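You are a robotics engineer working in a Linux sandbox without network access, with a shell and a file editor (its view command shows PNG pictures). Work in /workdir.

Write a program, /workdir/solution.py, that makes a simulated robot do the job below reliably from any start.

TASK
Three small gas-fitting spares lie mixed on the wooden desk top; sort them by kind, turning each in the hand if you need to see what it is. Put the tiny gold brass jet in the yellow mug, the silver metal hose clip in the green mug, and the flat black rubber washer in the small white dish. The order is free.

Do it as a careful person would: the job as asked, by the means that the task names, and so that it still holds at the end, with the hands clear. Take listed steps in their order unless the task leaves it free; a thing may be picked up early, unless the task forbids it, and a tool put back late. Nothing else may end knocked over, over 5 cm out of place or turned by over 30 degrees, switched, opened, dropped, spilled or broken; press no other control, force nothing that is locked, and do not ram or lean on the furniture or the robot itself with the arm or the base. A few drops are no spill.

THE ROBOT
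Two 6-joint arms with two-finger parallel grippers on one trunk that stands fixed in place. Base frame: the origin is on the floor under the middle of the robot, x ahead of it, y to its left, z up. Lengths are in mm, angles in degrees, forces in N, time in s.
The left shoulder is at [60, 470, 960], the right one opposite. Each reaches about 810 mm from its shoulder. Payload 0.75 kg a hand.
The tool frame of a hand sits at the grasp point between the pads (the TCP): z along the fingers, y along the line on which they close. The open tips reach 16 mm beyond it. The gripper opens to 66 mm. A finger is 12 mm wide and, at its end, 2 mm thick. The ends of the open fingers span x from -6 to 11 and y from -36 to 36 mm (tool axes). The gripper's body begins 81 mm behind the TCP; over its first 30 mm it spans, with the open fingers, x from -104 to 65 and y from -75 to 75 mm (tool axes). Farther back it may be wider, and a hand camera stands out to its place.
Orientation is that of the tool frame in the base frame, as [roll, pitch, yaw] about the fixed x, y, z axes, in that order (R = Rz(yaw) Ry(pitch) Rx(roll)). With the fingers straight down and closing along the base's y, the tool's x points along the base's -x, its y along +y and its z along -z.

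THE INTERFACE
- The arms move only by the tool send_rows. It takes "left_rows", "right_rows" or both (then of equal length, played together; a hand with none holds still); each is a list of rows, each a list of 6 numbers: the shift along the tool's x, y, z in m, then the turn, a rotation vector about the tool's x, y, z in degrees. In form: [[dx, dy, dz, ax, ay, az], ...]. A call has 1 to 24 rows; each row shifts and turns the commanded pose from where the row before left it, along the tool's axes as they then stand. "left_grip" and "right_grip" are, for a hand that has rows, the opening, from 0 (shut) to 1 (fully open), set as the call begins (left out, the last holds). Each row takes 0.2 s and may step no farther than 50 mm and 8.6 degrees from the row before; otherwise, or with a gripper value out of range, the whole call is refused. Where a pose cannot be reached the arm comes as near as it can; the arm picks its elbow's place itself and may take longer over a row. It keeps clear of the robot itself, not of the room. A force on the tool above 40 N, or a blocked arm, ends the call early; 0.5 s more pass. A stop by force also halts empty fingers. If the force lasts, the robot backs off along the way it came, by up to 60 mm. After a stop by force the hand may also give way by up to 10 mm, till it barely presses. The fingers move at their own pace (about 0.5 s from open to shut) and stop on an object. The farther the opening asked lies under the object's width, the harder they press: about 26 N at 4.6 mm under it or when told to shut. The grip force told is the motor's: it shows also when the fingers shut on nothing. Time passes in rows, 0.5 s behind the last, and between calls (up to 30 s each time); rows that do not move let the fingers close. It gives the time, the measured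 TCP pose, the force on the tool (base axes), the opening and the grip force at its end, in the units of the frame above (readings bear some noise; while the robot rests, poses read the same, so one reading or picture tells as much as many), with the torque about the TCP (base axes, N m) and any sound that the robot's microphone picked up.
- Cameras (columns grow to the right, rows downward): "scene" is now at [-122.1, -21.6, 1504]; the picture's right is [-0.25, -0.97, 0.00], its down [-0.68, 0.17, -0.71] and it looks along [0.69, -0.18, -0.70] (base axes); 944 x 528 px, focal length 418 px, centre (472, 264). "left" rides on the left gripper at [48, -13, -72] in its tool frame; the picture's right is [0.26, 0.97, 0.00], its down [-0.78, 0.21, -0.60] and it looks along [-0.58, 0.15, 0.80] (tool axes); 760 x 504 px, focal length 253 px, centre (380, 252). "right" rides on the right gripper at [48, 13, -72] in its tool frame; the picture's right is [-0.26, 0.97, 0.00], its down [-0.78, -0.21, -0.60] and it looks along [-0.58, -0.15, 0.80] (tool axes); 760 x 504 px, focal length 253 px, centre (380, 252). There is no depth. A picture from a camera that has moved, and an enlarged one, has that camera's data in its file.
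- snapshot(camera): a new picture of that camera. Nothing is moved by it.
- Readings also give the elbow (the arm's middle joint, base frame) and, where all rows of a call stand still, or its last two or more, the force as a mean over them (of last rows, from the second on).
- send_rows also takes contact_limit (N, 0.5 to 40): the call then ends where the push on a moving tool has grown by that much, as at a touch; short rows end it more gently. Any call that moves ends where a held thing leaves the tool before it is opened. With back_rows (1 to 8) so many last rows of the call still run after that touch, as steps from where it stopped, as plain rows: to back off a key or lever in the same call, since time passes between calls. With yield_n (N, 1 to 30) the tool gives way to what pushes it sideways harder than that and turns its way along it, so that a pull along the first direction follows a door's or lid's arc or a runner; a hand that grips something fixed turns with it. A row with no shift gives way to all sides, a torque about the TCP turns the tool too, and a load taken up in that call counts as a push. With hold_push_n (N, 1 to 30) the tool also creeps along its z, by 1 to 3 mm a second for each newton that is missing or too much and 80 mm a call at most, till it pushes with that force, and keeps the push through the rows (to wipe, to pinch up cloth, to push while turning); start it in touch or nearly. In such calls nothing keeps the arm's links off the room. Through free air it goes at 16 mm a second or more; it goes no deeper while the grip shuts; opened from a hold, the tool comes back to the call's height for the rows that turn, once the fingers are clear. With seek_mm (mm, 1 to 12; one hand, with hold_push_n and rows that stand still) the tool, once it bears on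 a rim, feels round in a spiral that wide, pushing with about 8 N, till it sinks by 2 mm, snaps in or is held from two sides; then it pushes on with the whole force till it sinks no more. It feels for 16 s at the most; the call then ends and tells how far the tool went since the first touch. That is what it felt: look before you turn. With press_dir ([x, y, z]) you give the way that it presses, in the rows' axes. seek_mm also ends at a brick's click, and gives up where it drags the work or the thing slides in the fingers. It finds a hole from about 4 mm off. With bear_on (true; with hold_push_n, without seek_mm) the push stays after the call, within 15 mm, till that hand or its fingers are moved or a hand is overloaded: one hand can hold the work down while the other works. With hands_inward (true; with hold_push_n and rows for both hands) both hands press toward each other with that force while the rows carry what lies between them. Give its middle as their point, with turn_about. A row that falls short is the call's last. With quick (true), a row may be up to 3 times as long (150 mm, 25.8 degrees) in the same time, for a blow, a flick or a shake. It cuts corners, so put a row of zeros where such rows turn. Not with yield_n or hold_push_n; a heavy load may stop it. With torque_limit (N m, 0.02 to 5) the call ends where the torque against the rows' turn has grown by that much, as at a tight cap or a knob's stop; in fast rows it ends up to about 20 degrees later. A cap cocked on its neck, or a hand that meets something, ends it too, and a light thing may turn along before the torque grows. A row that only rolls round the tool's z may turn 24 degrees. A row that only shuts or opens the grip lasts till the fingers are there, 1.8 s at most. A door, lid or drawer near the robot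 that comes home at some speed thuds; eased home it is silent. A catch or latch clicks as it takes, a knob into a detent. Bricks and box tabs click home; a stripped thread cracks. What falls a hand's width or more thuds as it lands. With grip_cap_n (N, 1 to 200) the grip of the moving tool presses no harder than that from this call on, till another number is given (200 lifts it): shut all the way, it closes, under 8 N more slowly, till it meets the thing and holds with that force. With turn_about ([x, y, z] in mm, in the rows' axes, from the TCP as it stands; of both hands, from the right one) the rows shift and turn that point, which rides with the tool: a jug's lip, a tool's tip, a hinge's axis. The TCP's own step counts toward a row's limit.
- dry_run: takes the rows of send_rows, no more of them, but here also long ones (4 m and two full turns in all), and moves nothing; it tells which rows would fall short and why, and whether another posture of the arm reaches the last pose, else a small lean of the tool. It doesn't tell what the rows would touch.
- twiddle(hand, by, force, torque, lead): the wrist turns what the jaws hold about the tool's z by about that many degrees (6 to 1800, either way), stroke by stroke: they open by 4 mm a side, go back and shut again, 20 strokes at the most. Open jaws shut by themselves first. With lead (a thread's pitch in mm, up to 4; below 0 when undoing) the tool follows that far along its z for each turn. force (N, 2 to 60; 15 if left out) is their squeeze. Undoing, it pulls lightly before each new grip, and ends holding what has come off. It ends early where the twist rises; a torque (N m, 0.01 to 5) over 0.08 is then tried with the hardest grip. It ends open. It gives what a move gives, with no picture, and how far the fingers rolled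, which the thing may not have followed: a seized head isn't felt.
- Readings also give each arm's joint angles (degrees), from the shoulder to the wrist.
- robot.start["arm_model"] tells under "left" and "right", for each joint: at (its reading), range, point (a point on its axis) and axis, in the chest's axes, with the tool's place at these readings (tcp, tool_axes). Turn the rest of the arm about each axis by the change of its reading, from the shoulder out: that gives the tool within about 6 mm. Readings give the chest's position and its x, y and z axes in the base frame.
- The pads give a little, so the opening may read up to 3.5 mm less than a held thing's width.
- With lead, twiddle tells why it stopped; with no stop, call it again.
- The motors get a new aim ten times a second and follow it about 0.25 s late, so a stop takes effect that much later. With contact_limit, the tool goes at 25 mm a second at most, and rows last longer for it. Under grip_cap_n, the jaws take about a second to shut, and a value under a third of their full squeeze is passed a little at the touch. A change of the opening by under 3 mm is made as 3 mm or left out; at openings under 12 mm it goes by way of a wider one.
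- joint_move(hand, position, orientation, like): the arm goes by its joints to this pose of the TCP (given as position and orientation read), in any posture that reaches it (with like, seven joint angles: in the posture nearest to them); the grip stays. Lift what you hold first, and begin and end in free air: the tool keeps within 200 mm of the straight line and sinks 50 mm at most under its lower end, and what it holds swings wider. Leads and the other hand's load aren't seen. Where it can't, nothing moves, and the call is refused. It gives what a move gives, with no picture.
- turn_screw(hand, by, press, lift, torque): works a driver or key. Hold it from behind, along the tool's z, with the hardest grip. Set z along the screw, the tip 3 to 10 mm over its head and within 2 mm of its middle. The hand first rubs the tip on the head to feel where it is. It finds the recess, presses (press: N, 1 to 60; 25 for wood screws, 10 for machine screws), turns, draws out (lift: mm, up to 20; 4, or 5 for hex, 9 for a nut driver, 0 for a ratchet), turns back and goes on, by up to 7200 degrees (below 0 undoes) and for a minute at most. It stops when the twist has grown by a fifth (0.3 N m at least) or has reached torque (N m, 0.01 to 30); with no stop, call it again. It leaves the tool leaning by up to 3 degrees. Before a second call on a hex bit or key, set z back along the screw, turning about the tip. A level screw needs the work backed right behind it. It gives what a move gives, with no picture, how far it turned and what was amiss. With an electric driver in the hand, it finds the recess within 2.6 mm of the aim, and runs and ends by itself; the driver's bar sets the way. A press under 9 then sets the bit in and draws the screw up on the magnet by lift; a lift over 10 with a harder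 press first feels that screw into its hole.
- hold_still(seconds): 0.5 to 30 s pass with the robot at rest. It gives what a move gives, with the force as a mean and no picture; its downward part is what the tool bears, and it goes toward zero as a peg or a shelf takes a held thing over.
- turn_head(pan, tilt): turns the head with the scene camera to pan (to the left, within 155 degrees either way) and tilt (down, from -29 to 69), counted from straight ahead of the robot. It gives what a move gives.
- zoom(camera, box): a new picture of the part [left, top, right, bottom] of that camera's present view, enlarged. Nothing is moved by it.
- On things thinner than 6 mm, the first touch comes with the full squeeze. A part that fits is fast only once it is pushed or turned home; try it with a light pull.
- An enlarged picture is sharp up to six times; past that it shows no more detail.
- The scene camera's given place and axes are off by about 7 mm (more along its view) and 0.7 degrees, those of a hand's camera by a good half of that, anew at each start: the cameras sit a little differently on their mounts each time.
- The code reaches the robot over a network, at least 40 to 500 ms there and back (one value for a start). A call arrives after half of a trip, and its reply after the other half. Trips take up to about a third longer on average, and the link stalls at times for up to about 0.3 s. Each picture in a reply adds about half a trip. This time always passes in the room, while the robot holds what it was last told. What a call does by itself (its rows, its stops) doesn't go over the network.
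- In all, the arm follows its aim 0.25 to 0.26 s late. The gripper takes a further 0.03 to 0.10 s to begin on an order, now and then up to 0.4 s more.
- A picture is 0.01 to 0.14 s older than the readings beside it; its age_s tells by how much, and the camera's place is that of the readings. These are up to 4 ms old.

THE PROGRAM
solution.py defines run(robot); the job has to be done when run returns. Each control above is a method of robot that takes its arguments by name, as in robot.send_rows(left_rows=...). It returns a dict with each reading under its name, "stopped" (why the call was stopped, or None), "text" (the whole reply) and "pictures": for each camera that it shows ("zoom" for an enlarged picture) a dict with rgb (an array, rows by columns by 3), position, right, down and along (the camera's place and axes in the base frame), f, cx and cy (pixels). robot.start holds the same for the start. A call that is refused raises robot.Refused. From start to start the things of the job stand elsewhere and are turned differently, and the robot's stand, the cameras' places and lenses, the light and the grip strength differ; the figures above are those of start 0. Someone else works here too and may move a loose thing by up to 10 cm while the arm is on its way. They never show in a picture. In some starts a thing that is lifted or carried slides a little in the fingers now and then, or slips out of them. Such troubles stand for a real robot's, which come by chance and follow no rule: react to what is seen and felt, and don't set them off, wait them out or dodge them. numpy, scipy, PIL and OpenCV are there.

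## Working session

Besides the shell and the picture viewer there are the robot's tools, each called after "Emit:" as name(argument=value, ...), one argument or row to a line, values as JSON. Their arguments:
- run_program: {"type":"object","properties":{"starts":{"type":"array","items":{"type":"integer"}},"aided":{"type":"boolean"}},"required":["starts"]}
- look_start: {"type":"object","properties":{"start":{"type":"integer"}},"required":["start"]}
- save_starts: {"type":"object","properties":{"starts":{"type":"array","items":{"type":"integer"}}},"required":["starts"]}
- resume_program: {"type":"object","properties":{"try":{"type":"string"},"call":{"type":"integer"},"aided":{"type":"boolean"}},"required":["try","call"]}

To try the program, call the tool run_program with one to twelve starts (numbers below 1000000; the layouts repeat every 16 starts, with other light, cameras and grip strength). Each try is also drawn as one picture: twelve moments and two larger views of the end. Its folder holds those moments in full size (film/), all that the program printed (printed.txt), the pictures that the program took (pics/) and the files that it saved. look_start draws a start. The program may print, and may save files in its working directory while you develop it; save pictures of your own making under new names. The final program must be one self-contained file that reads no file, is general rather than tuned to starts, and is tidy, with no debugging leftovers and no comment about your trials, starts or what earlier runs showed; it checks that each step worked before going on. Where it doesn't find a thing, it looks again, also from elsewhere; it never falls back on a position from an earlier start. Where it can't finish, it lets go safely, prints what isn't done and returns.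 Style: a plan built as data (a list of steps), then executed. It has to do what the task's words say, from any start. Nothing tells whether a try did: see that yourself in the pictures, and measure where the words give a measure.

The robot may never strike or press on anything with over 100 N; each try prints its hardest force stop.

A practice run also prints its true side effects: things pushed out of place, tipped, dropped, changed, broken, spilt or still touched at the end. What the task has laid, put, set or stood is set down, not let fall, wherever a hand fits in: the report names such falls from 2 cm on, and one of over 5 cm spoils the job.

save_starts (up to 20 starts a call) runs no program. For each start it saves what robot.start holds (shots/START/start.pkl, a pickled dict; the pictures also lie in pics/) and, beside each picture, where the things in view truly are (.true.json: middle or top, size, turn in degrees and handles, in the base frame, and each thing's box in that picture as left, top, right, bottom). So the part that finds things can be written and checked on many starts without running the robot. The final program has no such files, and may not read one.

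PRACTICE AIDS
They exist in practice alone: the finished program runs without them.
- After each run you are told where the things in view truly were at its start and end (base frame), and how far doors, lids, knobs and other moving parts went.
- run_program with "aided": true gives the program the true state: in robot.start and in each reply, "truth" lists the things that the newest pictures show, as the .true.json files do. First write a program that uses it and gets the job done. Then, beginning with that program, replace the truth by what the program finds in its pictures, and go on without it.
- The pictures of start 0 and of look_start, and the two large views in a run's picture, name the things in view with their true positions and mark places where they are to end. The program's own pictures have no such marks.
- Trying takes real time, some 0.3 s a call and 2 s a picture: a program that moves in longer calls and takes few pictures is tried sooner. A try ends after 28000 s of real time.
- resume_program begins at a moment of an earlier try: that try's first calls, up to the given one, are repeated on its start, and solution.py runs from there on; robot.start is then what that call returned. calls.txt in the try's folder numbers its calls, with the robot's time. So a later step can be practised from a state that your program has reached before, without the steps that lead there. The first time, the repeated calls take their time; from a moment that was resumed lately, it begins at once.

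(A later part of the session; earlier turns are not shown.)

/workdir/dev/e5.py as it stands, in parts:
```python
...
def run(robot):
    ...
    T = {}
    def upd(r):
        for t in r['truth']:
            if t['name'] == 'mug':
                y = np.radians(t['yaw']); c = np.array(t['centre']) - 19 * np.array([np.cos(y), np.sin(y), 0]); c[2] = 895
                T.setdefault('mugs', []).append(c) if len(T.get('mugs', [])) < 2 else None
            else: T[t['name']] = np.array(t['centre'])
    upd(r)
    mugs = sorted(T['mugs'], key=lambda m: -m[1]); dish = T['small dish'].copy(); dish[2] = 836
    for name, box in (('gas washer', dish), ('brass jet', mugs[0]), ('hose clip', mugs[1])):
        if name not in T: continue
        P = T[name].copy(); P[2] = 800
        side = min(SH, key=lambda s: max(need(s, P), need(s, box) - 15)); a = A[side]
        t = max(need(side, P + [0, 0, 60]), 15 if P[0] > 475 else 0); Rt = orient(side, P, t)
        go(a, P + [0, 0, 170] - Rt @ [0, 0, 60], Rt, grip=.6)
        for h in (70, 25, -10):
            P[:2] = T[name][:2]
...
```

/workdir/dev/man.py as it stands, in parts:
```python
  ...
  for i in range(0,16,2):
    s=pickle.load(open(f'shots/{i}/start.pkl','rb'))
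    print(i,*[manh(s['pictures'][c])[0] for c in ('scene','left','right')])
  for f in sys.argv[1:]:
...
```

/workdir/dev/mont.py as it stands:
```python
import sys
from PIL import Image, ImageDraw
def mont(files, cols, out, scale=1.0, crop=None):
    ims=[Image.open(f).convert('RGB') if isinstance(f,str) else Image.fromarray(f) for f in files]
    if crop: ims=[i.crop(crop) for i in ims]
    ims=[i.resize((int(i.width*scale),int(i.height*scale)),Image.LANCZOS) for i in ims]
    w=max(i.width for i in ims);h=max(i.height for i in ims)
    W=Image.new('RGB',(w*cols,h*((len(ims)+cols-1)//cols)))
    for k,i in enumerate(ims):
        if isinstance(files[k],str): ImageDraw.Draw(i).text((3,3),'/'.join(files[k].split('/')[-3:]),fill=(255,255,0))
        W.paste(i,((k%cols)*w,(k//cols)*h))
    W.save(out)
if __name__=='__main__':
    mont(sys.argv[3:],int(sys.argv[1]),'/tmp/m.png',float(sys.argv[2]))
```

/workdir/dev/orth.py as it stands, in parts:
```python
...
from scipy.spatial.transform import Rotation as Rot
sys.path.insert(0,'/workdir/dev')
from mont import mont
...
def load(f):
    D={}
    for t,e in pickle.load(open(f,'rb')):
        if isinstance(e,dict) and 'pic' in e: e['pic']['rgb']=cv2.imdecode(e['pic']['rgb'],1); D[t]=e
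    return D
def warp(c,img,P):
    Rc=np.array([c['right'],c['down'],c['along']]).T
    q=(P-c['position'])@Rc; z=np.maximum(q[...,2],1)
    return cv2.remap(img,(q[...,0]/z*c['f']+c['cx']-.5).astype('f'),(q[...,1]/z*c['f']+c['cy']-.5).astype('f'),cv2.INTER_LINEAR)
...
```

View /tmp/m.png

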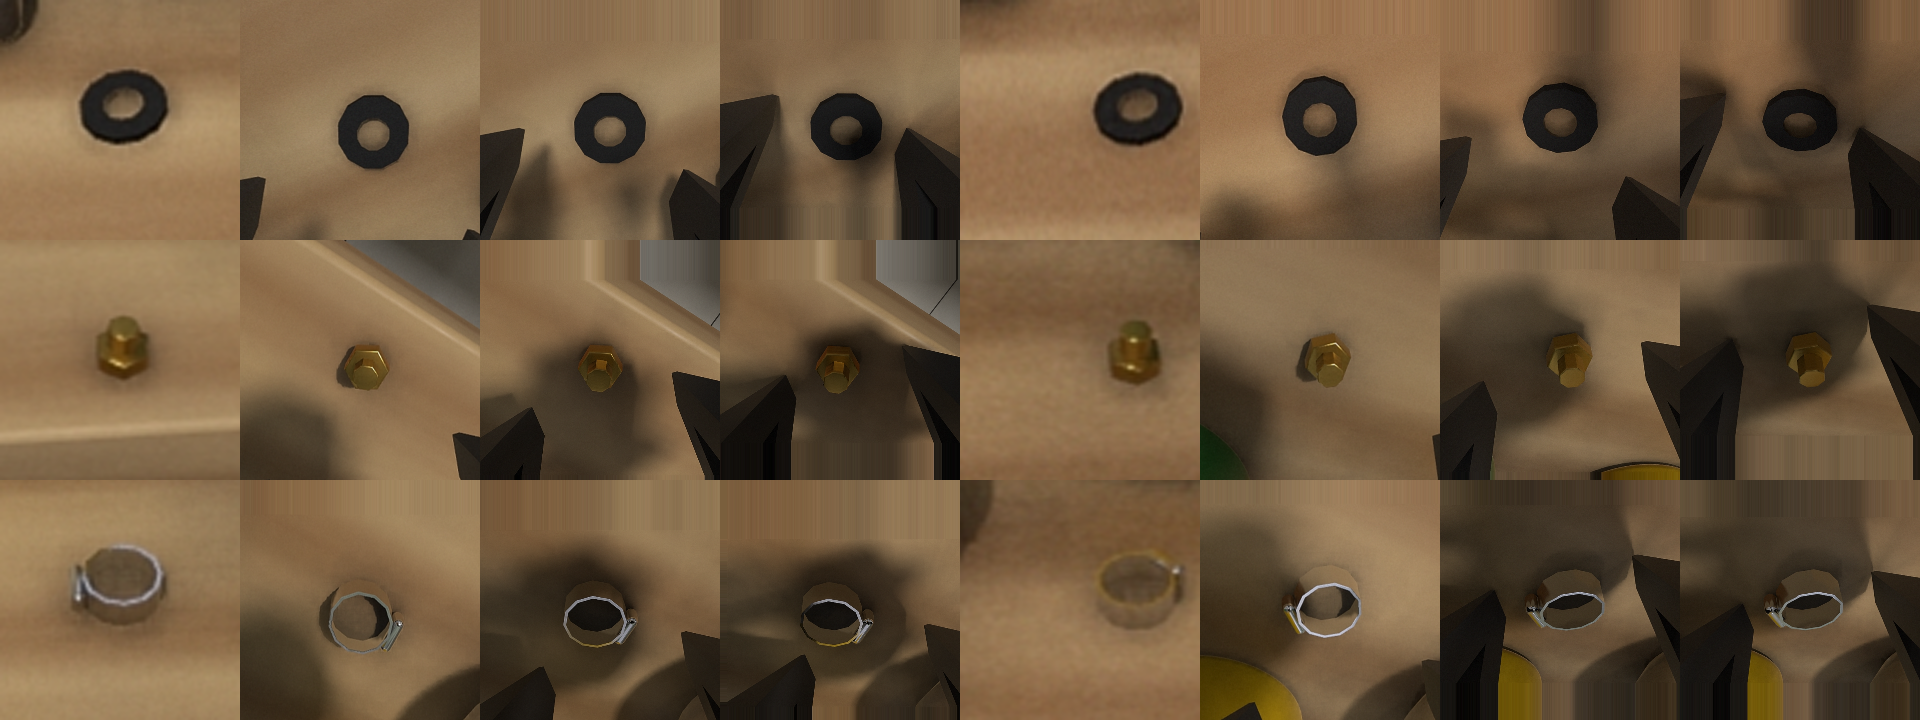

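```bash
cd /workdir && cat > dev/stat.py <<'EOF'
import sys; sys.path.insert(0,'/workdir/dev')
from orth import *
np.set_printoptions(precision=2,suppress=True,linewidth=170)
for f in ('runs/006_start1/log.pkl','runs/006_start11/log.pkl'):
    last={}
    for k,e in load(f).items():
        for t in e['truth']:
            n=t['name']+(str(round(t['centre'][1]/100)) if t['name']=='mug' else '')
            if 'size' in t and 'washer' not in n:
                if n in last and np.linalg.norm(np.subtract(last[n],t['centre']))>3: print(f[-16:-8],k,n,last[n],t['centre'],'hand',e['p'])
                last[n]=t['centre']
W=[];Y=[];G=[];Dd=[]
for i in range(16):
    s=pickle.load(open(f'shots/{i}/start.pkl','rb'))
    for cam in ('scene','left','right'):
        c=s['pictures'][cam];l=np.log(cv2.GaussianBlur(c['rgb'].astype('f'),(0,0),1)+8)
        rg=l[...,0]-l[...,1];gb=l[...,1]-l[...,2]
        m=(rg>.12)&(rg<.5)&(gb>.15)&(gb<.65)
        W.append([np.median(rg[m]),np.median(gb[m]),np.median(c['rgb'][...,0][m])])
        if cam=='scene':
            for t in json.load(open(f'shots/{i}/pics/000_scene.true.json'))['things']:
                if t['name'] in('mug','small dish'):
                    p=np.array(t['centre']);y=np.radians(t['yaw'])
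                    if t['name']=='mug': p=p-19*np.array([np.cos(y),np.sin(y),0])-[39,0,10]
                    v=warp(c,np.dstack([rg,gb,c['rgb'][...,0].astype('f')]),p[None,None])[0,0]
                    (Dd if t['name']!='mug' else Y if v[0]>0.05 else G).append(v)
for n,a in (('wood',W),('yel',Y),('grn',G),('dish',Dd)): print(n,np.percentile(a,[0,10,50,90,100],axis=0).T)
EOF
mv dev/stat.py dev/colstat.py; python3 dev/colstat.py
```

```text
6_start1 gas washer|70|wide small dish [543.0, 80.0, 818.0] [499.0, 17.0, 818.0] hand [470.4 110.1 883.4]
6_start1 box brass jet|75|wide brass jet [422.0, -88.0, 806.0] [417.0, -85.0, 807.0] hand [530.2 -86.2 968.9]
6_start1 hose clip|-10|wide mug-2 [497.0, -155.0, 847.0] [498.0, -152.0, 850.0] hand [486.7 -58.5 830. ]
6_start1 box hose clip|75|wide mug-2 [499.0, -152.0, 849.0] [498.0, -155.0, 847.0] hand [ 457.5 -193.   975.7]
_start11 box brass jet|75|wide brass jet [560.0, -105.0, 806.0] [568.0, -114.0, 807.0] hand [571.9 -92.2 938.3]
_start11 hose clip|70|wide mug0 [658.0, -40.0, 847.0] [650.0, -48.0, 847.0] hand [554. -35. 862.]
_start11 box hose clip|75|wide hose clip [561.0, -28.0, 804.0] [557.0, -188.0, 930.0] hand [ 557.7 -189.7  944. ]
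_start11 box hose clip|25|wide hose clip [557.0, -188.0, 930.0] [608.0, -160.0, 900.0] hand [ 608.  -161.7  914.4]
wood [[  0.15   0.17   0.19   0.22   0.23]
 [  0.26   0.28   0.33   0.37   0.41]
 [ 94.   112.1  129.   159.8  197.  ]]
yel [[  0.18   0.2    0.23   0.26   0.26]
 [  0.93   1.67   1.84   2.01   2.09]
 [ 71.54  80.44 100.05 139.62 165.19]]
grn [[-0.74 -0.73 -0.62 -0.31 -0.09]
 [ 0.02  0.65  0.75  0.77  0.79]
 [20.62 23.55 30.66 41.39 44.09]]
dish [[ -0.02  -0.01   0.03   0.05   0.07]
 [  0.03   0.04   0.09   0.15   0.16]
 [ 47.74  51.7  126.88 159.94 167.03]]
```

```bash
cd /workdir; ls; ls dev runs shots/0 shots/0/pics; cat dev/base.py; cat dev/lag.py
```

```text
dev
pics
runs
shots
solution.py
start0
dev:
base.py
colstat.py
e1.py
e2.py
e3.py
e4.py
e5.py
fing.py
fing2.py
lag.py
look.py
man.py
mont.py
orth.py
pnp0.py
show.py

runs:
002_start0
003_start0
004_start0
005_start0
006_start1
006_start11

shots/0:
pics
start.pkl

shots/0/pics:
000_left.json
000_left.png
000_left.true.json
000_right.json
000_right.png
000_right.true.json
000_scene.json
000_scene.png
000_scene.true.json
import numpy as np, cv2, pickle, time
from scipy.spatial.transform import Rotation as Rot
np.set_printoptions(precision=1, suppress=True, linewidth=160)
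DOWN = np.diag([-1.0, 1.0, -1.0])
def rz(a): return Rot.from_euler('z', a, degrees=True).as_matrix()
def ry(a): return Rot.from_euler('y', a, degrees=True).as_matrix()
def rx(a): return Rot.from_euler('x', a, degrees=True).as_matrix()
LOG = []
class Arm:
    def __init__(s, robot, side):
        s.robot, s.side = robot, side
        s.take(robot.start)
        s.cp, s.cR = s.p.copy(), s.R.copy()
    def take(s, r):
        s.r = r
        s.p = np.array(r[s.side + '_position'], float)
        s.R = Rot.from_euler('xyz', r[s.side + '_orientation'], degrees=True).as_matrix()
    def rows(s, p, R, step=40, turn=8, n=None):
        d = np.asarray(p, float) - s.cp
        rv = Rot.from_matrix(s.cR.T @ R).as_rotvec(degrees=True)
        n = n or max(1, int(np.ceil(np.linalg.norm(d) / step)), int(np.ceil(np.linalg.norm(rv) / turn)))
        out = []; Rc = s.cR
        for i in range(n):
            out.append([*map(float, Rc.T @ d / n / 1000), *map(float, rv / n)])
            Rc = Rc @ Rot.from_rotvec(rv / n, degrees=True).as_matrix()
        return out
    def go(s, p, R=None, grip=None, step=40, rest=0, tag='', **kw):
        R = s.cR if R is None else R
        rows = s.rows(p, R, step) + [[0.0] * 6] * rest
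        while rows:
            a = {s.side + '_rows': rows[:24]}
            if grip is not None: a[s.side + '_grip'] = grip
            r = s.robot.send_rows(**a, **kw)
            rows = rows[24:]
            s.take(r)
            if r['stopped']: break
        s.cp, s.cR = np.array(p, float), R
        e = Rot.from_matrix(s.R @ s.cR.T).as_rotvec(degrees=True)
        if tag == 'afterjm' or r['stopped']: print(tag, s.side, 't', r['time_s'], 'cmd', s.cp, 'off', s.p - s.cp, 'rot', e, 'F', r[s.side + '_ft_force'], 'gap', r[s.side + '_finger_gap'], r[s.side + '_grasp_force'], r['stopped'], list(r['pictures']))
        return r
def keep(tag, r):
    LOG.append((tag, r))
def dump():
    pickle.dump(LOG, open('log.pkl', 'wb'))
import pickle,sys,numpy as np
from scipy.spatial.transform import Rotation as Rot
np.set_printoptions(precision=2,suppress=True,linewidth=170,sign=' ')
J6=[0,1,3,4,5,6]
def fk(m,q):
    R=np.eye(3);t=np.zeros(3);A=[];P=[]
    for j in J6:
        a=R@m['axis'][j];p=R@m['point'][j]+t;A.append(a);P.append(p)
        Q=Rot.from_rotvec(a*(q[j]-m['at'][j]),degrees=True).as_matrix()
        R=Q@R;t=Q@(t-p)+p
    tcp=R@m['tcp']+t
    J=np.array([np.r_[np.cross(a,tcp-p)*np.pi/180,a] for a,p in zip(A,P)]).T
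    return tcp+[0,0,960],R@np.array(m['tool_axes']).T,J
for f in sys.argv[1:]:
    L=dict(pickle.load(open(f,'rb')));prev={}
    for s,cp,cR,p,R,q,F,tag,t in L['moves']:
        pp,RR,J=fk(L['model'][s],q)
        lag=np.linalg.solve(J,np.r_[cp-p,Rot.from_matrix(cR@R.T).as_rotvec(degrees=True)])
        q=np.array(q)[J6]
        dq=q-prev.get(s,q);prev[s]=q
        if tag in ('down','up','small','box') and (s=='left' or '11' in f): print(s[0],'%-6s'%tag,' '.join('%6.1f:%5.2f|'%(a,b) for a,b in zip(dq,lag)))
```

```bash
cd /workdir; cat dev/e5.py; cat dev/orth.py; cat dev/mont.py; python3 -c "
import pickle
s=pickle.load(open('shots/0/start.pkl','rb'))
print(s.keys())
import pprint
pprint.pprint(s['arm_model'])
print(s['text'])
"; cat shots/0/pics/*scene*.true.json | head -80
```

```text
SH = {'left': np.array([60, 470, 960.]), 'right': np.array([60, -470, 960.])}
TIP = np.array([2., 0, 16])
MOVES = []
def orient(side, p, tilt):
    az = np.degrees(np.arctan2(p[1] - SH[side][1], p[0] - SH[side][0]))
    return rz(az) @ ry(-tilt) @ DOWN
def need(side, p):
    for t in range(0, 70):
        if np.linalg.norm(p - orient(side, p, t) @ [0, 0, 216] - SH[side]) < 588: return t
    return 70
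def proj(c, P):
    d = np.asarray(P) - c['position']
    return np.array([d @ c['right'], d @ c['down']]) / (d @ c['along']) * c['f'] + [c['cx'], c['cy']]
def run(robot):
    A = {s: Arm(robot, s) for s in SH}
    PARK = {'left': [260, 340, 1090], 'right': [260, -340, 1090]}
    def go(a, p, R, **k):
        r = a.go(p, R, **k)
        MOVES.append((a.side, a.cp.copy(), a.cR.copy(), a.p.copy(), a.R.copy(), r[a.side + '_joint angles'], r[a.side + '_ft_force'], k.get('tag'), r['time_s']))
    def pic(tag, a, r):
        c = list(r['pictures'].values())[0]
        c = dict(c); c['rgb'] = cv2.imencode('.png', c['rgb'])[1]
        keep(tag, dict(pic=c, truth=r['truth'], side=a and a.side, p=a and a.p, R=a and a.R, gap=a and a.r[a.side + '_finger_gap']))
        return c
    for s, a in A.items(): go(a, PARK[s], orient(s, PARK[s], 0))
    robot.turn_head(pan=-4, tilt=47)
    r = robot.snapshot(camera='scene'); c = pic('scene', None, r)
    U = np.array([proj(c, [x, y, z]) for x in (375, 700) for y in (-330, 230) for z in (800, 900)])
    r = robot.zoom(camera='scene', box=[int(U[:, 0].min()), int(U[:, 1].min()), int(U[:, 0].max()), int(U[:, 1].max())]); pic('scenezoom', None, r)
    T = {}
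    def upd(r):
        for t in r['truth']:
            if t['name'] == 'mug':
                y = np.radians(t['yaw']); c = np.array(t['centre']) - 19 * np.array([np.cos(y), np.sin(y), 0]); c[2] = 895
                T.setdefault('mugs', []).append(c) if len(T.get('mugs', [])) < 2 else None
            else: T[t['name']] = np.array(t['centre'])
    upd(r)
    mugs = sorted(T['mugs'], key=lambda m: -m[1]); dish = T['small dish'].copy(); dish[2] = 836
    for name, box in (('gas washer', dish), ('brass jet', mugs[0]), ('hose clip', mugs[1])):
        if name not in T: continue
        P = T[name].copy(); P[2] = 800
        side = min(SH, key=lambda s: max(need(s, P), need(s, box) - 15)); a = A[side]
        t = max(need(side, P + [0, 0, 60]), 15 if P[0] > 475 else 0); Rt = orient(side, P, t)
        go(a, P + [0, 0, 170] - Rt @ [0, 0, 60], Rt, grip=.6)
        for h in (70, 25, -10):
            P[:2] = T[name][:2]
            go(a, P + [0, 0, h - 6] - Rt @ TIP, Rt, rest=2, step=40 if h > 0 else 8, tag='touch' if h < 0 else 'down')
            r = robot.snapshot(camera=side); c = pic(f'{name}|{h}|wide', a, r); upd(r)
            u = (proj(c, T[name]) + proj(c, a.p + a.R @ TIP)) / 2; w = 135 if h > 50 else 100
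            r = robot.zoom(camera=side, box=[int(u[0] - w), int(max(0, u[1] - w * .66)), int(u[0] + w), int(max(0, u[1] - w * .66) + w * 1.32)]); pic(f'{name}|{h}|zoom', a, r)
        go(a, a.cp + [0, 0, 80], Rt, rest=2, tag='up', grip=.25)
        for k in range(5): go(a, a.cp + np.random.uniform(-6, 6, 3), Rot.from_rotvec(np.random.uniform(-1.5, 1.5, 3), degrees=True).as_matrix() @ Rt, rest=2, tag='small')
        go(a, P + [0, 0, 190] - Rt @ [0, 0, 60], Rt)
        t = max(need(side, box + [0, 0, 25]), 10); Rt = orient(side, box, t)
        inward = (SH[side] - box) * [1, 1, 0]; inward /= np.linalg.norm(inward)
        for h, b in ((75, 70), (25, 10)):
            go(a, box + [0, 0, h] + inward * b - Rt @ TIP, Rt, rest=2, tag='box')
            pic(f'box {name}|{h}|wide', a, robot.snapshot(camera=side))
        go(a, box + [0, 0, 120] + inward * 100 - Rt @ TIP, Rt)
        go(a, PARK[side], orient(side, PARK[side], 0))
    a = A['right']
    r = robot.joint_move(hand='right', position=[300, -300, 1050], orientation=[180, 0, -150]); a.take(r); print(a.p, r['text'][-200:])
    a.cp, a.cR = np.array([300, -300, 1050.]), Rot.from_euler('xyz', [180, 0, -150], degrees=True).as_matrix()
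    for d in ([0, 0, 0], [0, 0, 60], [0, 0, -60]): go(a, a.cp + d, a.cR, rest=2, tag='afterjm')
    keep('moves', MOVES); keep('model', robot.start['arm_model'])
    dump()
import pickle,json,numpy as np,cv2,time,sys
from scipy.spatial.transform import Rotation as Rot
sys.path.insert(0,'/workdir/dev')
from mont import mont
np.set_printoptions(precision=1,suppress=True,linewidth=150)
def load(f):
    D={}
    for t,e in pickle.load(open(f,'rb')):
        if isinstance(e,dict) and 'pic' in e: e['pic']['rgb']=cv2.imdecode(e['pic']['rgb'],1); D[t]=e
    return D
def warp(c,img,P):
    Rc=np.array([c['right'],c['down'],c['along']]).T
    q=(P-c['position'])@Rc; z=np.maximum(q[...,2],1)
    return cv2.remap(img,(q[...,0]/z*c['f']+c['cx']-.5).astype('f'),(q[...,1]/z*c['f']+c['cy']-.5).astype('f'),cv2.INTER_LINEAR)
if __name__=='__main__':
    D=load(sys.argv[1]);ims=[]
    for name in ('gas washer','brass jet','hose clip'):
        e=D[f'{name}|70|wide'];p=[t['centre'] for t in e['truth'] if t['name']==name][0]
        X,Y=np.meshgrid(np.arange(p[0]+110,p[0]-190,-1.),np.arange(p[1]+200,p[1]-200,-1.),indexing='ij');P=np.dstack([X,Y,X*0+800])
        for c in (D['scenezoom']['pic'],e['pic']):
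            o=warp(c,c['rgb'],P);ims.append(o)
            l=np.log(cv2.GaussianBlur(o.astype('f'),(0,0),1.2)+3)
            f=l[...,0]-l[...,1]
            ims.append(np.dstack([np.clip(128+(f-np.median(f[100:200,100:300]))*1200,0,255).astype(np.uint8)]*3))
    mont(ims,4,'/tmp/m.png')
import sys
from PIL import Image, ImageDraw
def mont(files, cols, out, scale=1.0, crop=None):
    ims=[Image.open(f).convert('RGB') if isinstance(f,str) else Image.fromarray(f) for f in files]
    if crop: ims=[i.crop(crop) for i in ims]
    ims=[i.resize((int(i.width*scale),int(i.height*scale)),Image.LANCZOS) for i in ims]
    w=max(i.width for i in ims);h=max(i.height for i in ims)
    W=Image.new('RGB',(w*cols,h*((len(ims)+cols-1)//cols)))
    for k,i in enumerate(ims):
        if isinstance(files[k],str): ImageDraw.Draw(i).text((3,3),'/'.join(files[k].split('/')[-3:]),fill=(255,255,0))
        W.paste(i,((k%cols)*w,(k//cols)*h))
    W.save(out)
if __name__=='__main__':
    mont(sys.argv[3:],int(sys.argv[1]),'/tmp/m.png',float(sys.argv[2]))
dict_keys(['stopped', 'text', 'time_s', 'left_position', 'left_orientation', 'left_ft_force', 'left_moment', 'left_finger_gap', 'left_grasp_force', 'left_joint angles', 'left_elbow', 'right_position', 'right_orientation', 'right_ft_force', 'right_moment', 'right_finger_gap', 'right_grasp_force', 'right_joint angles', 'right_elbow', 'chest position', 'chest axes', 'head pan, tilt', 'pictures', 'arm_model'])
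{'left': {'at': [60.3, 18.33, 0.0, 54.19, 0.0, 108.12, 60.15],
          'axis': [[0.0, 0.0, -1.0],
                   [0.8686, 0.4955, 0.0],
                   [0.0, 0.0, 0.0],
                   [0.8686, 0.4955, 0.0],
                   [-0.4726, 0.8285, -0.3005],
                   [0.8686, 0.4955, 0.0001],
                   [0.0054, -0.0096, 0.9999]],
          'point': [[60.0, 470.0, -48.1],
                    [60.0, 470.0, 0.0],
                    [60.0, 470.0, 0.0],
                    [134.7, 339.0, 266.1],
                    [229.3, 173.3, 326.1],
                    [276.5, 90.4, 356.2],
                    [276.0, 91.4, 251.5]],
          'range': [[-175.0, 175.0],
                    [-104.0, 70.0],
                    [0.0, 0.0],
                    [2.0, 178.0],
                    [-175.0, 175.0],
                    [-105.0, 126.0],
                    [-175.0, 175.0]],
          'slides': [False, False, False, False, False, False, False],
          'tcp': [275.5, 92.3, 156.5],
          'tool_axes': [[-1.0, 0.0019, 0.0046],
                        [0.0019, 1.0, 0.0096],
                        [-0.0046, 0.0096, -0.9999]]},
 'right': {'at': [49.99, 8.12, 0.0, 66.37, 0.08, 106.11, 49.86],
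           'axis': [[0.0, 0.0, 1.0],
                    [-0.7659, 0.643, 0.0],
                    [0.0, 0.0, 0.0],
                    [-0.7659, 0.643, 0.0],
                    [0.6196, 0.738, 0.2674],
                    [-0.7661, 0.6427, 0.0013],
                    [-0.0077, -0.0072, -0.9999]],
           'point': [[60.0, -470.0, -48.0],
                     [60.0, -470.0, 0.0],
                     [60.0, -470.0, 0.0],
                     [125.1, -392.4, 288.6],
                     [249.1, -244.8, 342.1],
                     [311.0, -171.0, 368.8],
                     [310.2, -171.7, 264.1]],
           'range': [[-175.0, 175.0],
                     [-104.0, 70.0],
                     [0.0, 0.0],
                     [2.0, 178.0],
                     [-175.0, 175.0],
                     [-105.0, 126.0],
                     [-175.0, 175.0]],
           'slides': [False, False, False, False, False, False, False],
           'tcp': [309.5, -172.4, 169.1],
           'tool_axes': [[-1.0, -0.0017, 0.007],
                         [-0.0018, 1.0, -0.0072],
                         [-0.0069, -0.0072, -1.0]]}}
time_s: 0.0
left_position: [275.6, 92.3, 1116.4]
left_orientation: [179.4, -0.3, 179.9]
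left_ft_force: [0.2, -0.5, 0.9]
left_moment: [-0.03, 0.0, -0.01]
left_finger_gap: 65.9
left_grasp_force: 0.0
left_joint angles: [60.3, 18.3, 0.0, 54.2, 0.0, 108.1, 60.1]
left_elbow: [134.9, 339.0, 1225.8]
right_position: [309.4, -172.4, 1129.0]
right_orientation: [-179.6, -0.4, -179.9]
right_ft_force: [-0.4, -0.1, -0.7]
right_moment: [0.0, 0.03, 0.06]
right_finger_gap: 65.9
right_grasp_force: 0.0
right_joint angles: [50.0, 8.1, 0.0, 66.4, 0.1, 106.1, 49.9]
right_elbow: [124.9, -391.9, 1249.0]
chest position: [-0.1, -0.1, 960.2]
chest axes: [[1.0, -0.0002, 0.0], [0.0002, 1.0, 0.0], [0.0, 0.0, 1.0]]
head pan, tilt: [-14.3, 44.5]
{"time_s": 0.0, "things": [{"name": "brass jet", "centre": [421.0, -99.0, 806.0], "size": [12.0, 14.0, 13.0], "yaw": 18.0, "tilt": 0, "foot_top_z": [800.0, 813.0], "box": [439, 316, 445, 323]}, {"name": "mug", "centre": [608.0, -40.0, 847.0], "size": [116.0, 78.0, 95.0], "yaw": 0.0, "tilt": 0, "foot_top_z": [800.0, 895.0], "handles": [[661.0, -40.0, 855.0]], "box": [381, 227, 420, 281]}, {"name": "hose clip", "centre": [421.0, -176.0, 804.0], "size": [20.0, 20.0, 8.0], "yaw": 116.0, "tilt": 0, "foot_top_z": [800.0, 808.0], "box": [473, 308, 483, 318]}, {"name": "mug", "centre": [568.0, -158.0, 847.0], "size": [116.0, 78.0, 95.0], "yaw": 91.0, "tilt": 0, "foot_top_z": [800.0, 895.0], "handles": [[567.0, -105.0, 855.0]], "box": [429, 226, 479, 277]}, {"name": "gas washer", "centre": [418.0, 3.0, 801.0], "size": [22.0, 22.0, 3.0], "yaw": 108.0, "tilt": 0, "foot_top_z": [800.0, 803.0], "box": [389, 326, 399, 336]}, {"name": "small dish", "centre": [518.0, 68.0, 818.0], "size": [90.0, 88.0, 36.0], "yaw": 84.0, "tilt": 0, "foot_top_z": [800.0, 836.0], "box": [334, 275, 379, 312]}, {"name": "calculator equals key", "centre": [518.0, 201.0, 825.0], "handles":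 [[518.0, 201.0, 828.0]], "moves": "slides", "axis": [0.0, 0.0, -1.0], "now": -0.0, "shut_open": [0.0, 3.0], "box": [288, 301, 298, 310]}, {"name": "calculator zero key", "centre": [516.0, 230.0, 825.0], "handles": [[516.0, 230.0, 828.0]], "moves": "slides", "axis": [0.0, 0.0, -1.0], "now": -0.0, "shut_open": [0.0, 3.0], "box": [273, 304, 283, 314]}, {"name": "calculator plus key", "centre": [549.0, 175.0, 825.0], "handles": [[549.0, 175.0, 828.0]], "moves": "slides", "axis": [0.0, 0.0, -1.0], "now": -0.0, "shut_open": [0.0, 3.0], "box": [302, 288, 311, 297]}, {"name": "calculator clear key", "centre": [514.0, 259.0, 825.0], "handles": [[514.0, 259.0, 828.0]], "moves": "slides", "axis": [0.0, 0.0, -1.0], "now": -0.0, "shut_open": [0.0, 3.0], "box": [258, 307, 269, 317]}, {"name": "calculator nine key", "centre": [547.0, 204.0, 825.0], "handles": [[547.0, 204.0, 828.0]], "moves": "slides", "axis": [0.0, 0.0, -1.0], "now": -0.0, "shut_open": [0.0, 3.0], "box": [288, 291, 297, 300]}, {"name": "gas receipt", "centre": [530.0, -300.0, 800.0], "corners": [[591.0, -240.0, 800.0], [493.0, -222.0, 800.0], [469.0, -360.0, 800.0], [567.0, -378.0, 800.0]], "top_z": 801.0, "own_corners": [[469.0, -360.0, 800.0], [567.0, -378.0, 800.0], [591.0, -240.0, 800.0], [493.0, -222.0, 800.0]], "lies_open": 1.0, "box": [485, 254, 550, 286]}, {"name": "calculator eight key", "centre": [545.0, 232.0, 825.0], "handles": [[545.0, 232.0, 828.0]], "moves": "slides", "axis": [0.0, 0.0, -1.0], "now": -0.0, "shut_open": [0.0, 3.0], "box": [273, 294, 283, 304]}, {"name": "calculator minus key", "centre": [578.0, 177.0, 825.0], "handles": [[578.0, 177.0, 828.0]], "moves": "slides", "axis": [0.0, 0.0, -1.0], "now": -0.0, "shut_open": [0.0, 3.0], "box": [301, 279, 311, 288]}, {"name": "calculator seven key",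 "centre": [543.0, 261.0, 825.0], "handles": [[543.0, 261.0, 828.0]], "moves": "slides", "axis": [0.0, 0.0, -1.0], "now": -0.0, "shut_open": [0.0, 3.0], "box": [259, 297, 269, 307]}, {"name": "calculator six key", "centre": [576.0, 206.0, 825.0], "handles": [[576.0, 206.0, 828.0]], "moves": "slides", "axis": [0.0, 0.0, -1.0], "now": -0.0, "shut_open": [0.0, 3.0], "box": [287, 282, 297, 291]}]}
```

View /workdir/start0/pics/000_scene.png

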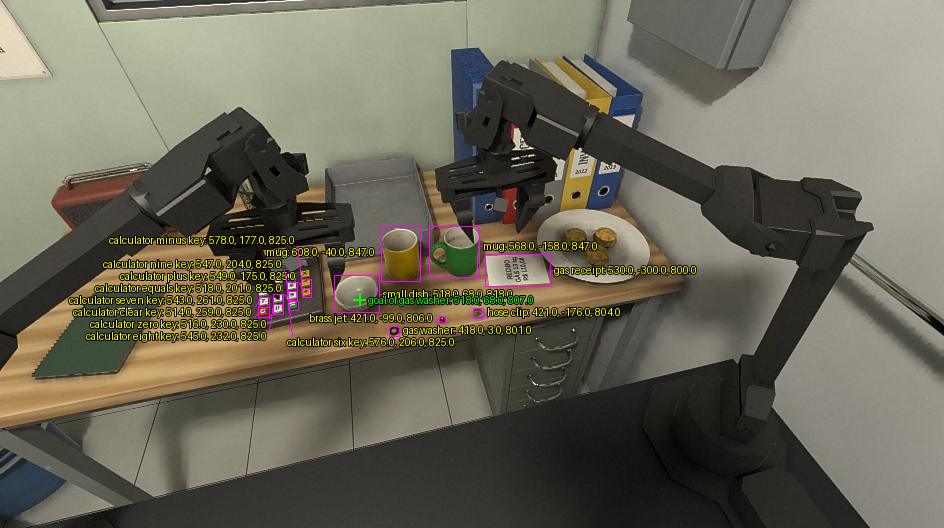

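```bash
cd /workdir; cat > dev/v1.py <<'E'
import sys; sys.path.insert(0,'dev')
from orth import *
D=load('runs/006_start11/log.pkl'); print(list(D))
ks=['scenezoom','gas washer|70|wide','gas washer|-10|zoom','brass jet|25|zoom','hose clip|25|zoom','hose clip|-10|zoom']
mont([D[k]['pic']['rgb'] for k in ks],2,'/tmp/m.png',0.9)
ks=[k for k in D if k.startswith('box')]
mont([D[k]['pic']['rgb'] for k in ks],2,'/tmp/m2.png',0.9)
E
python3 dev/v1.py
python3 - <<'E'
import json,numpy as np
for i in range(16):
    T=json.load(open(f'/workdir/shots/{i}/pics/000_scene.true.json'))['things']
    o=[]
    for n in ('brass jet','hose clip','gas washer','small dish','mug'):
        for t in T:
            if t['name']==n:
                c=np.array(t['centre'][:2])
                if n=='mug':
                    y=np.radians(t['yaw']);c=c-19*np.array([np.cos(y),np.sin(y)]);o.append('mug(%d,%d,h%d)'%(*c,t['yaw']))
                else:o.append('%s(%d,%d)'%(n.split()[1],*c))
    print(i,' '.join(o))
E
```

```text
['scene', 'scenezoom', 'gas washer|70|wide', 'gas washer|70|zoom', 'gas washer|25|wide', 'gas washer|25|zoom', 'gas washer|-10|wide', 'gas washer|-10|zoom', 'box gas washer|75|wide', 'box gas washer|25|wide', 'brass jet|70|wide', 'brass jet|70|zoom', 'brass jet|25|wide', 'brass jet|25|zoom', 'brass jet|-10|wide', 'brass jet|-10|zoom', 'box brass jet|75|wide', 'box brass jet|25|wide', 'hose clip|70|wide', 'hose clip|70|zoom', 'hose clip|25|wide', 'hose clip|25|zoom', 'hose clip|-10|wide', 'hose clip|-10|zoom', 'box hose clip|75|wide', 'box hose clip|25|wide']
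0 jet(421,-99) clip(421,-176) washer(418,3) dish(518,68) mug(589,-40,h0) mug(568,-176,h91)
1 jet(422,-88) clip(484,-68) washer(468,113) dish(543,80) mug(589,-40,h0) mug(515,-157,h172)
2 jet(421,-126) clip(416,-221) washer(426,140) dish(471,59) mug(589,-40,h0) mug(579,-150,h0)
3 jet(504,-225) clip(493,-167) washer(425,-116) dish(469,8) mug(588,-59,h94) mug(579,-200,h0)
4 clip(425,-248) washer(452,131) dish(560,70) mug(589,-40,h0) mug(579,-150,h0)
5 jet(478,-11) clip(415,-95) washer(477,57) dish(560,70) mug(589,-40,h0) mug(579,-150,h0)
6 jet(483,33) clip(481,-169) washer(442,124) dish(560,70) mug(587,-33,h179) mug(595,-154,h180)
7 jet(480,-151) clip(502,-83) washer(483,75) dish(560,70) mug(589,-40,h0) mug(579,-150,h0)
8 jet(412,-145) clip(486,-153) washer(470,57) dish(560,70) mug(589,-40,h0) mug(579,-150,h0)
9 jet(493,89) clip(492,-161) washer(486,11) dish(573,65) mug(589,-40,h0) mug(579,-150,h0)
10 jet(442,-119) clip(479,-182) washer(467,75) dish(560,70) mug(589,-40,h0) mug(549,-136,h-5)
11 jet(560,-105) clip(561,-28) washer(500,110) dish(589,61) mug(639,-40,h0) mug(629,-150,h0)
12 jet(514,-132) clip(451,-30) washer(422,36) dish(498,73) mug(589,-40,h0) mug(634,-219,h-86)
13 jet(501,-128) clip(430,-64) washer(519,-27) dish(498,70) mug(589,-40,h0) mug(579,-150,h0)
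14 jet(464,-103) clip(533,-132) washer(507,86) dish(593,67) mug(604,-49,h-6) mug(629,-150,h0)
15 jet(516,-231) clip(467,-246) washer(473,-76) dish(545,7) mug(556,-91,h-4) mug(579,-200,h0)
```

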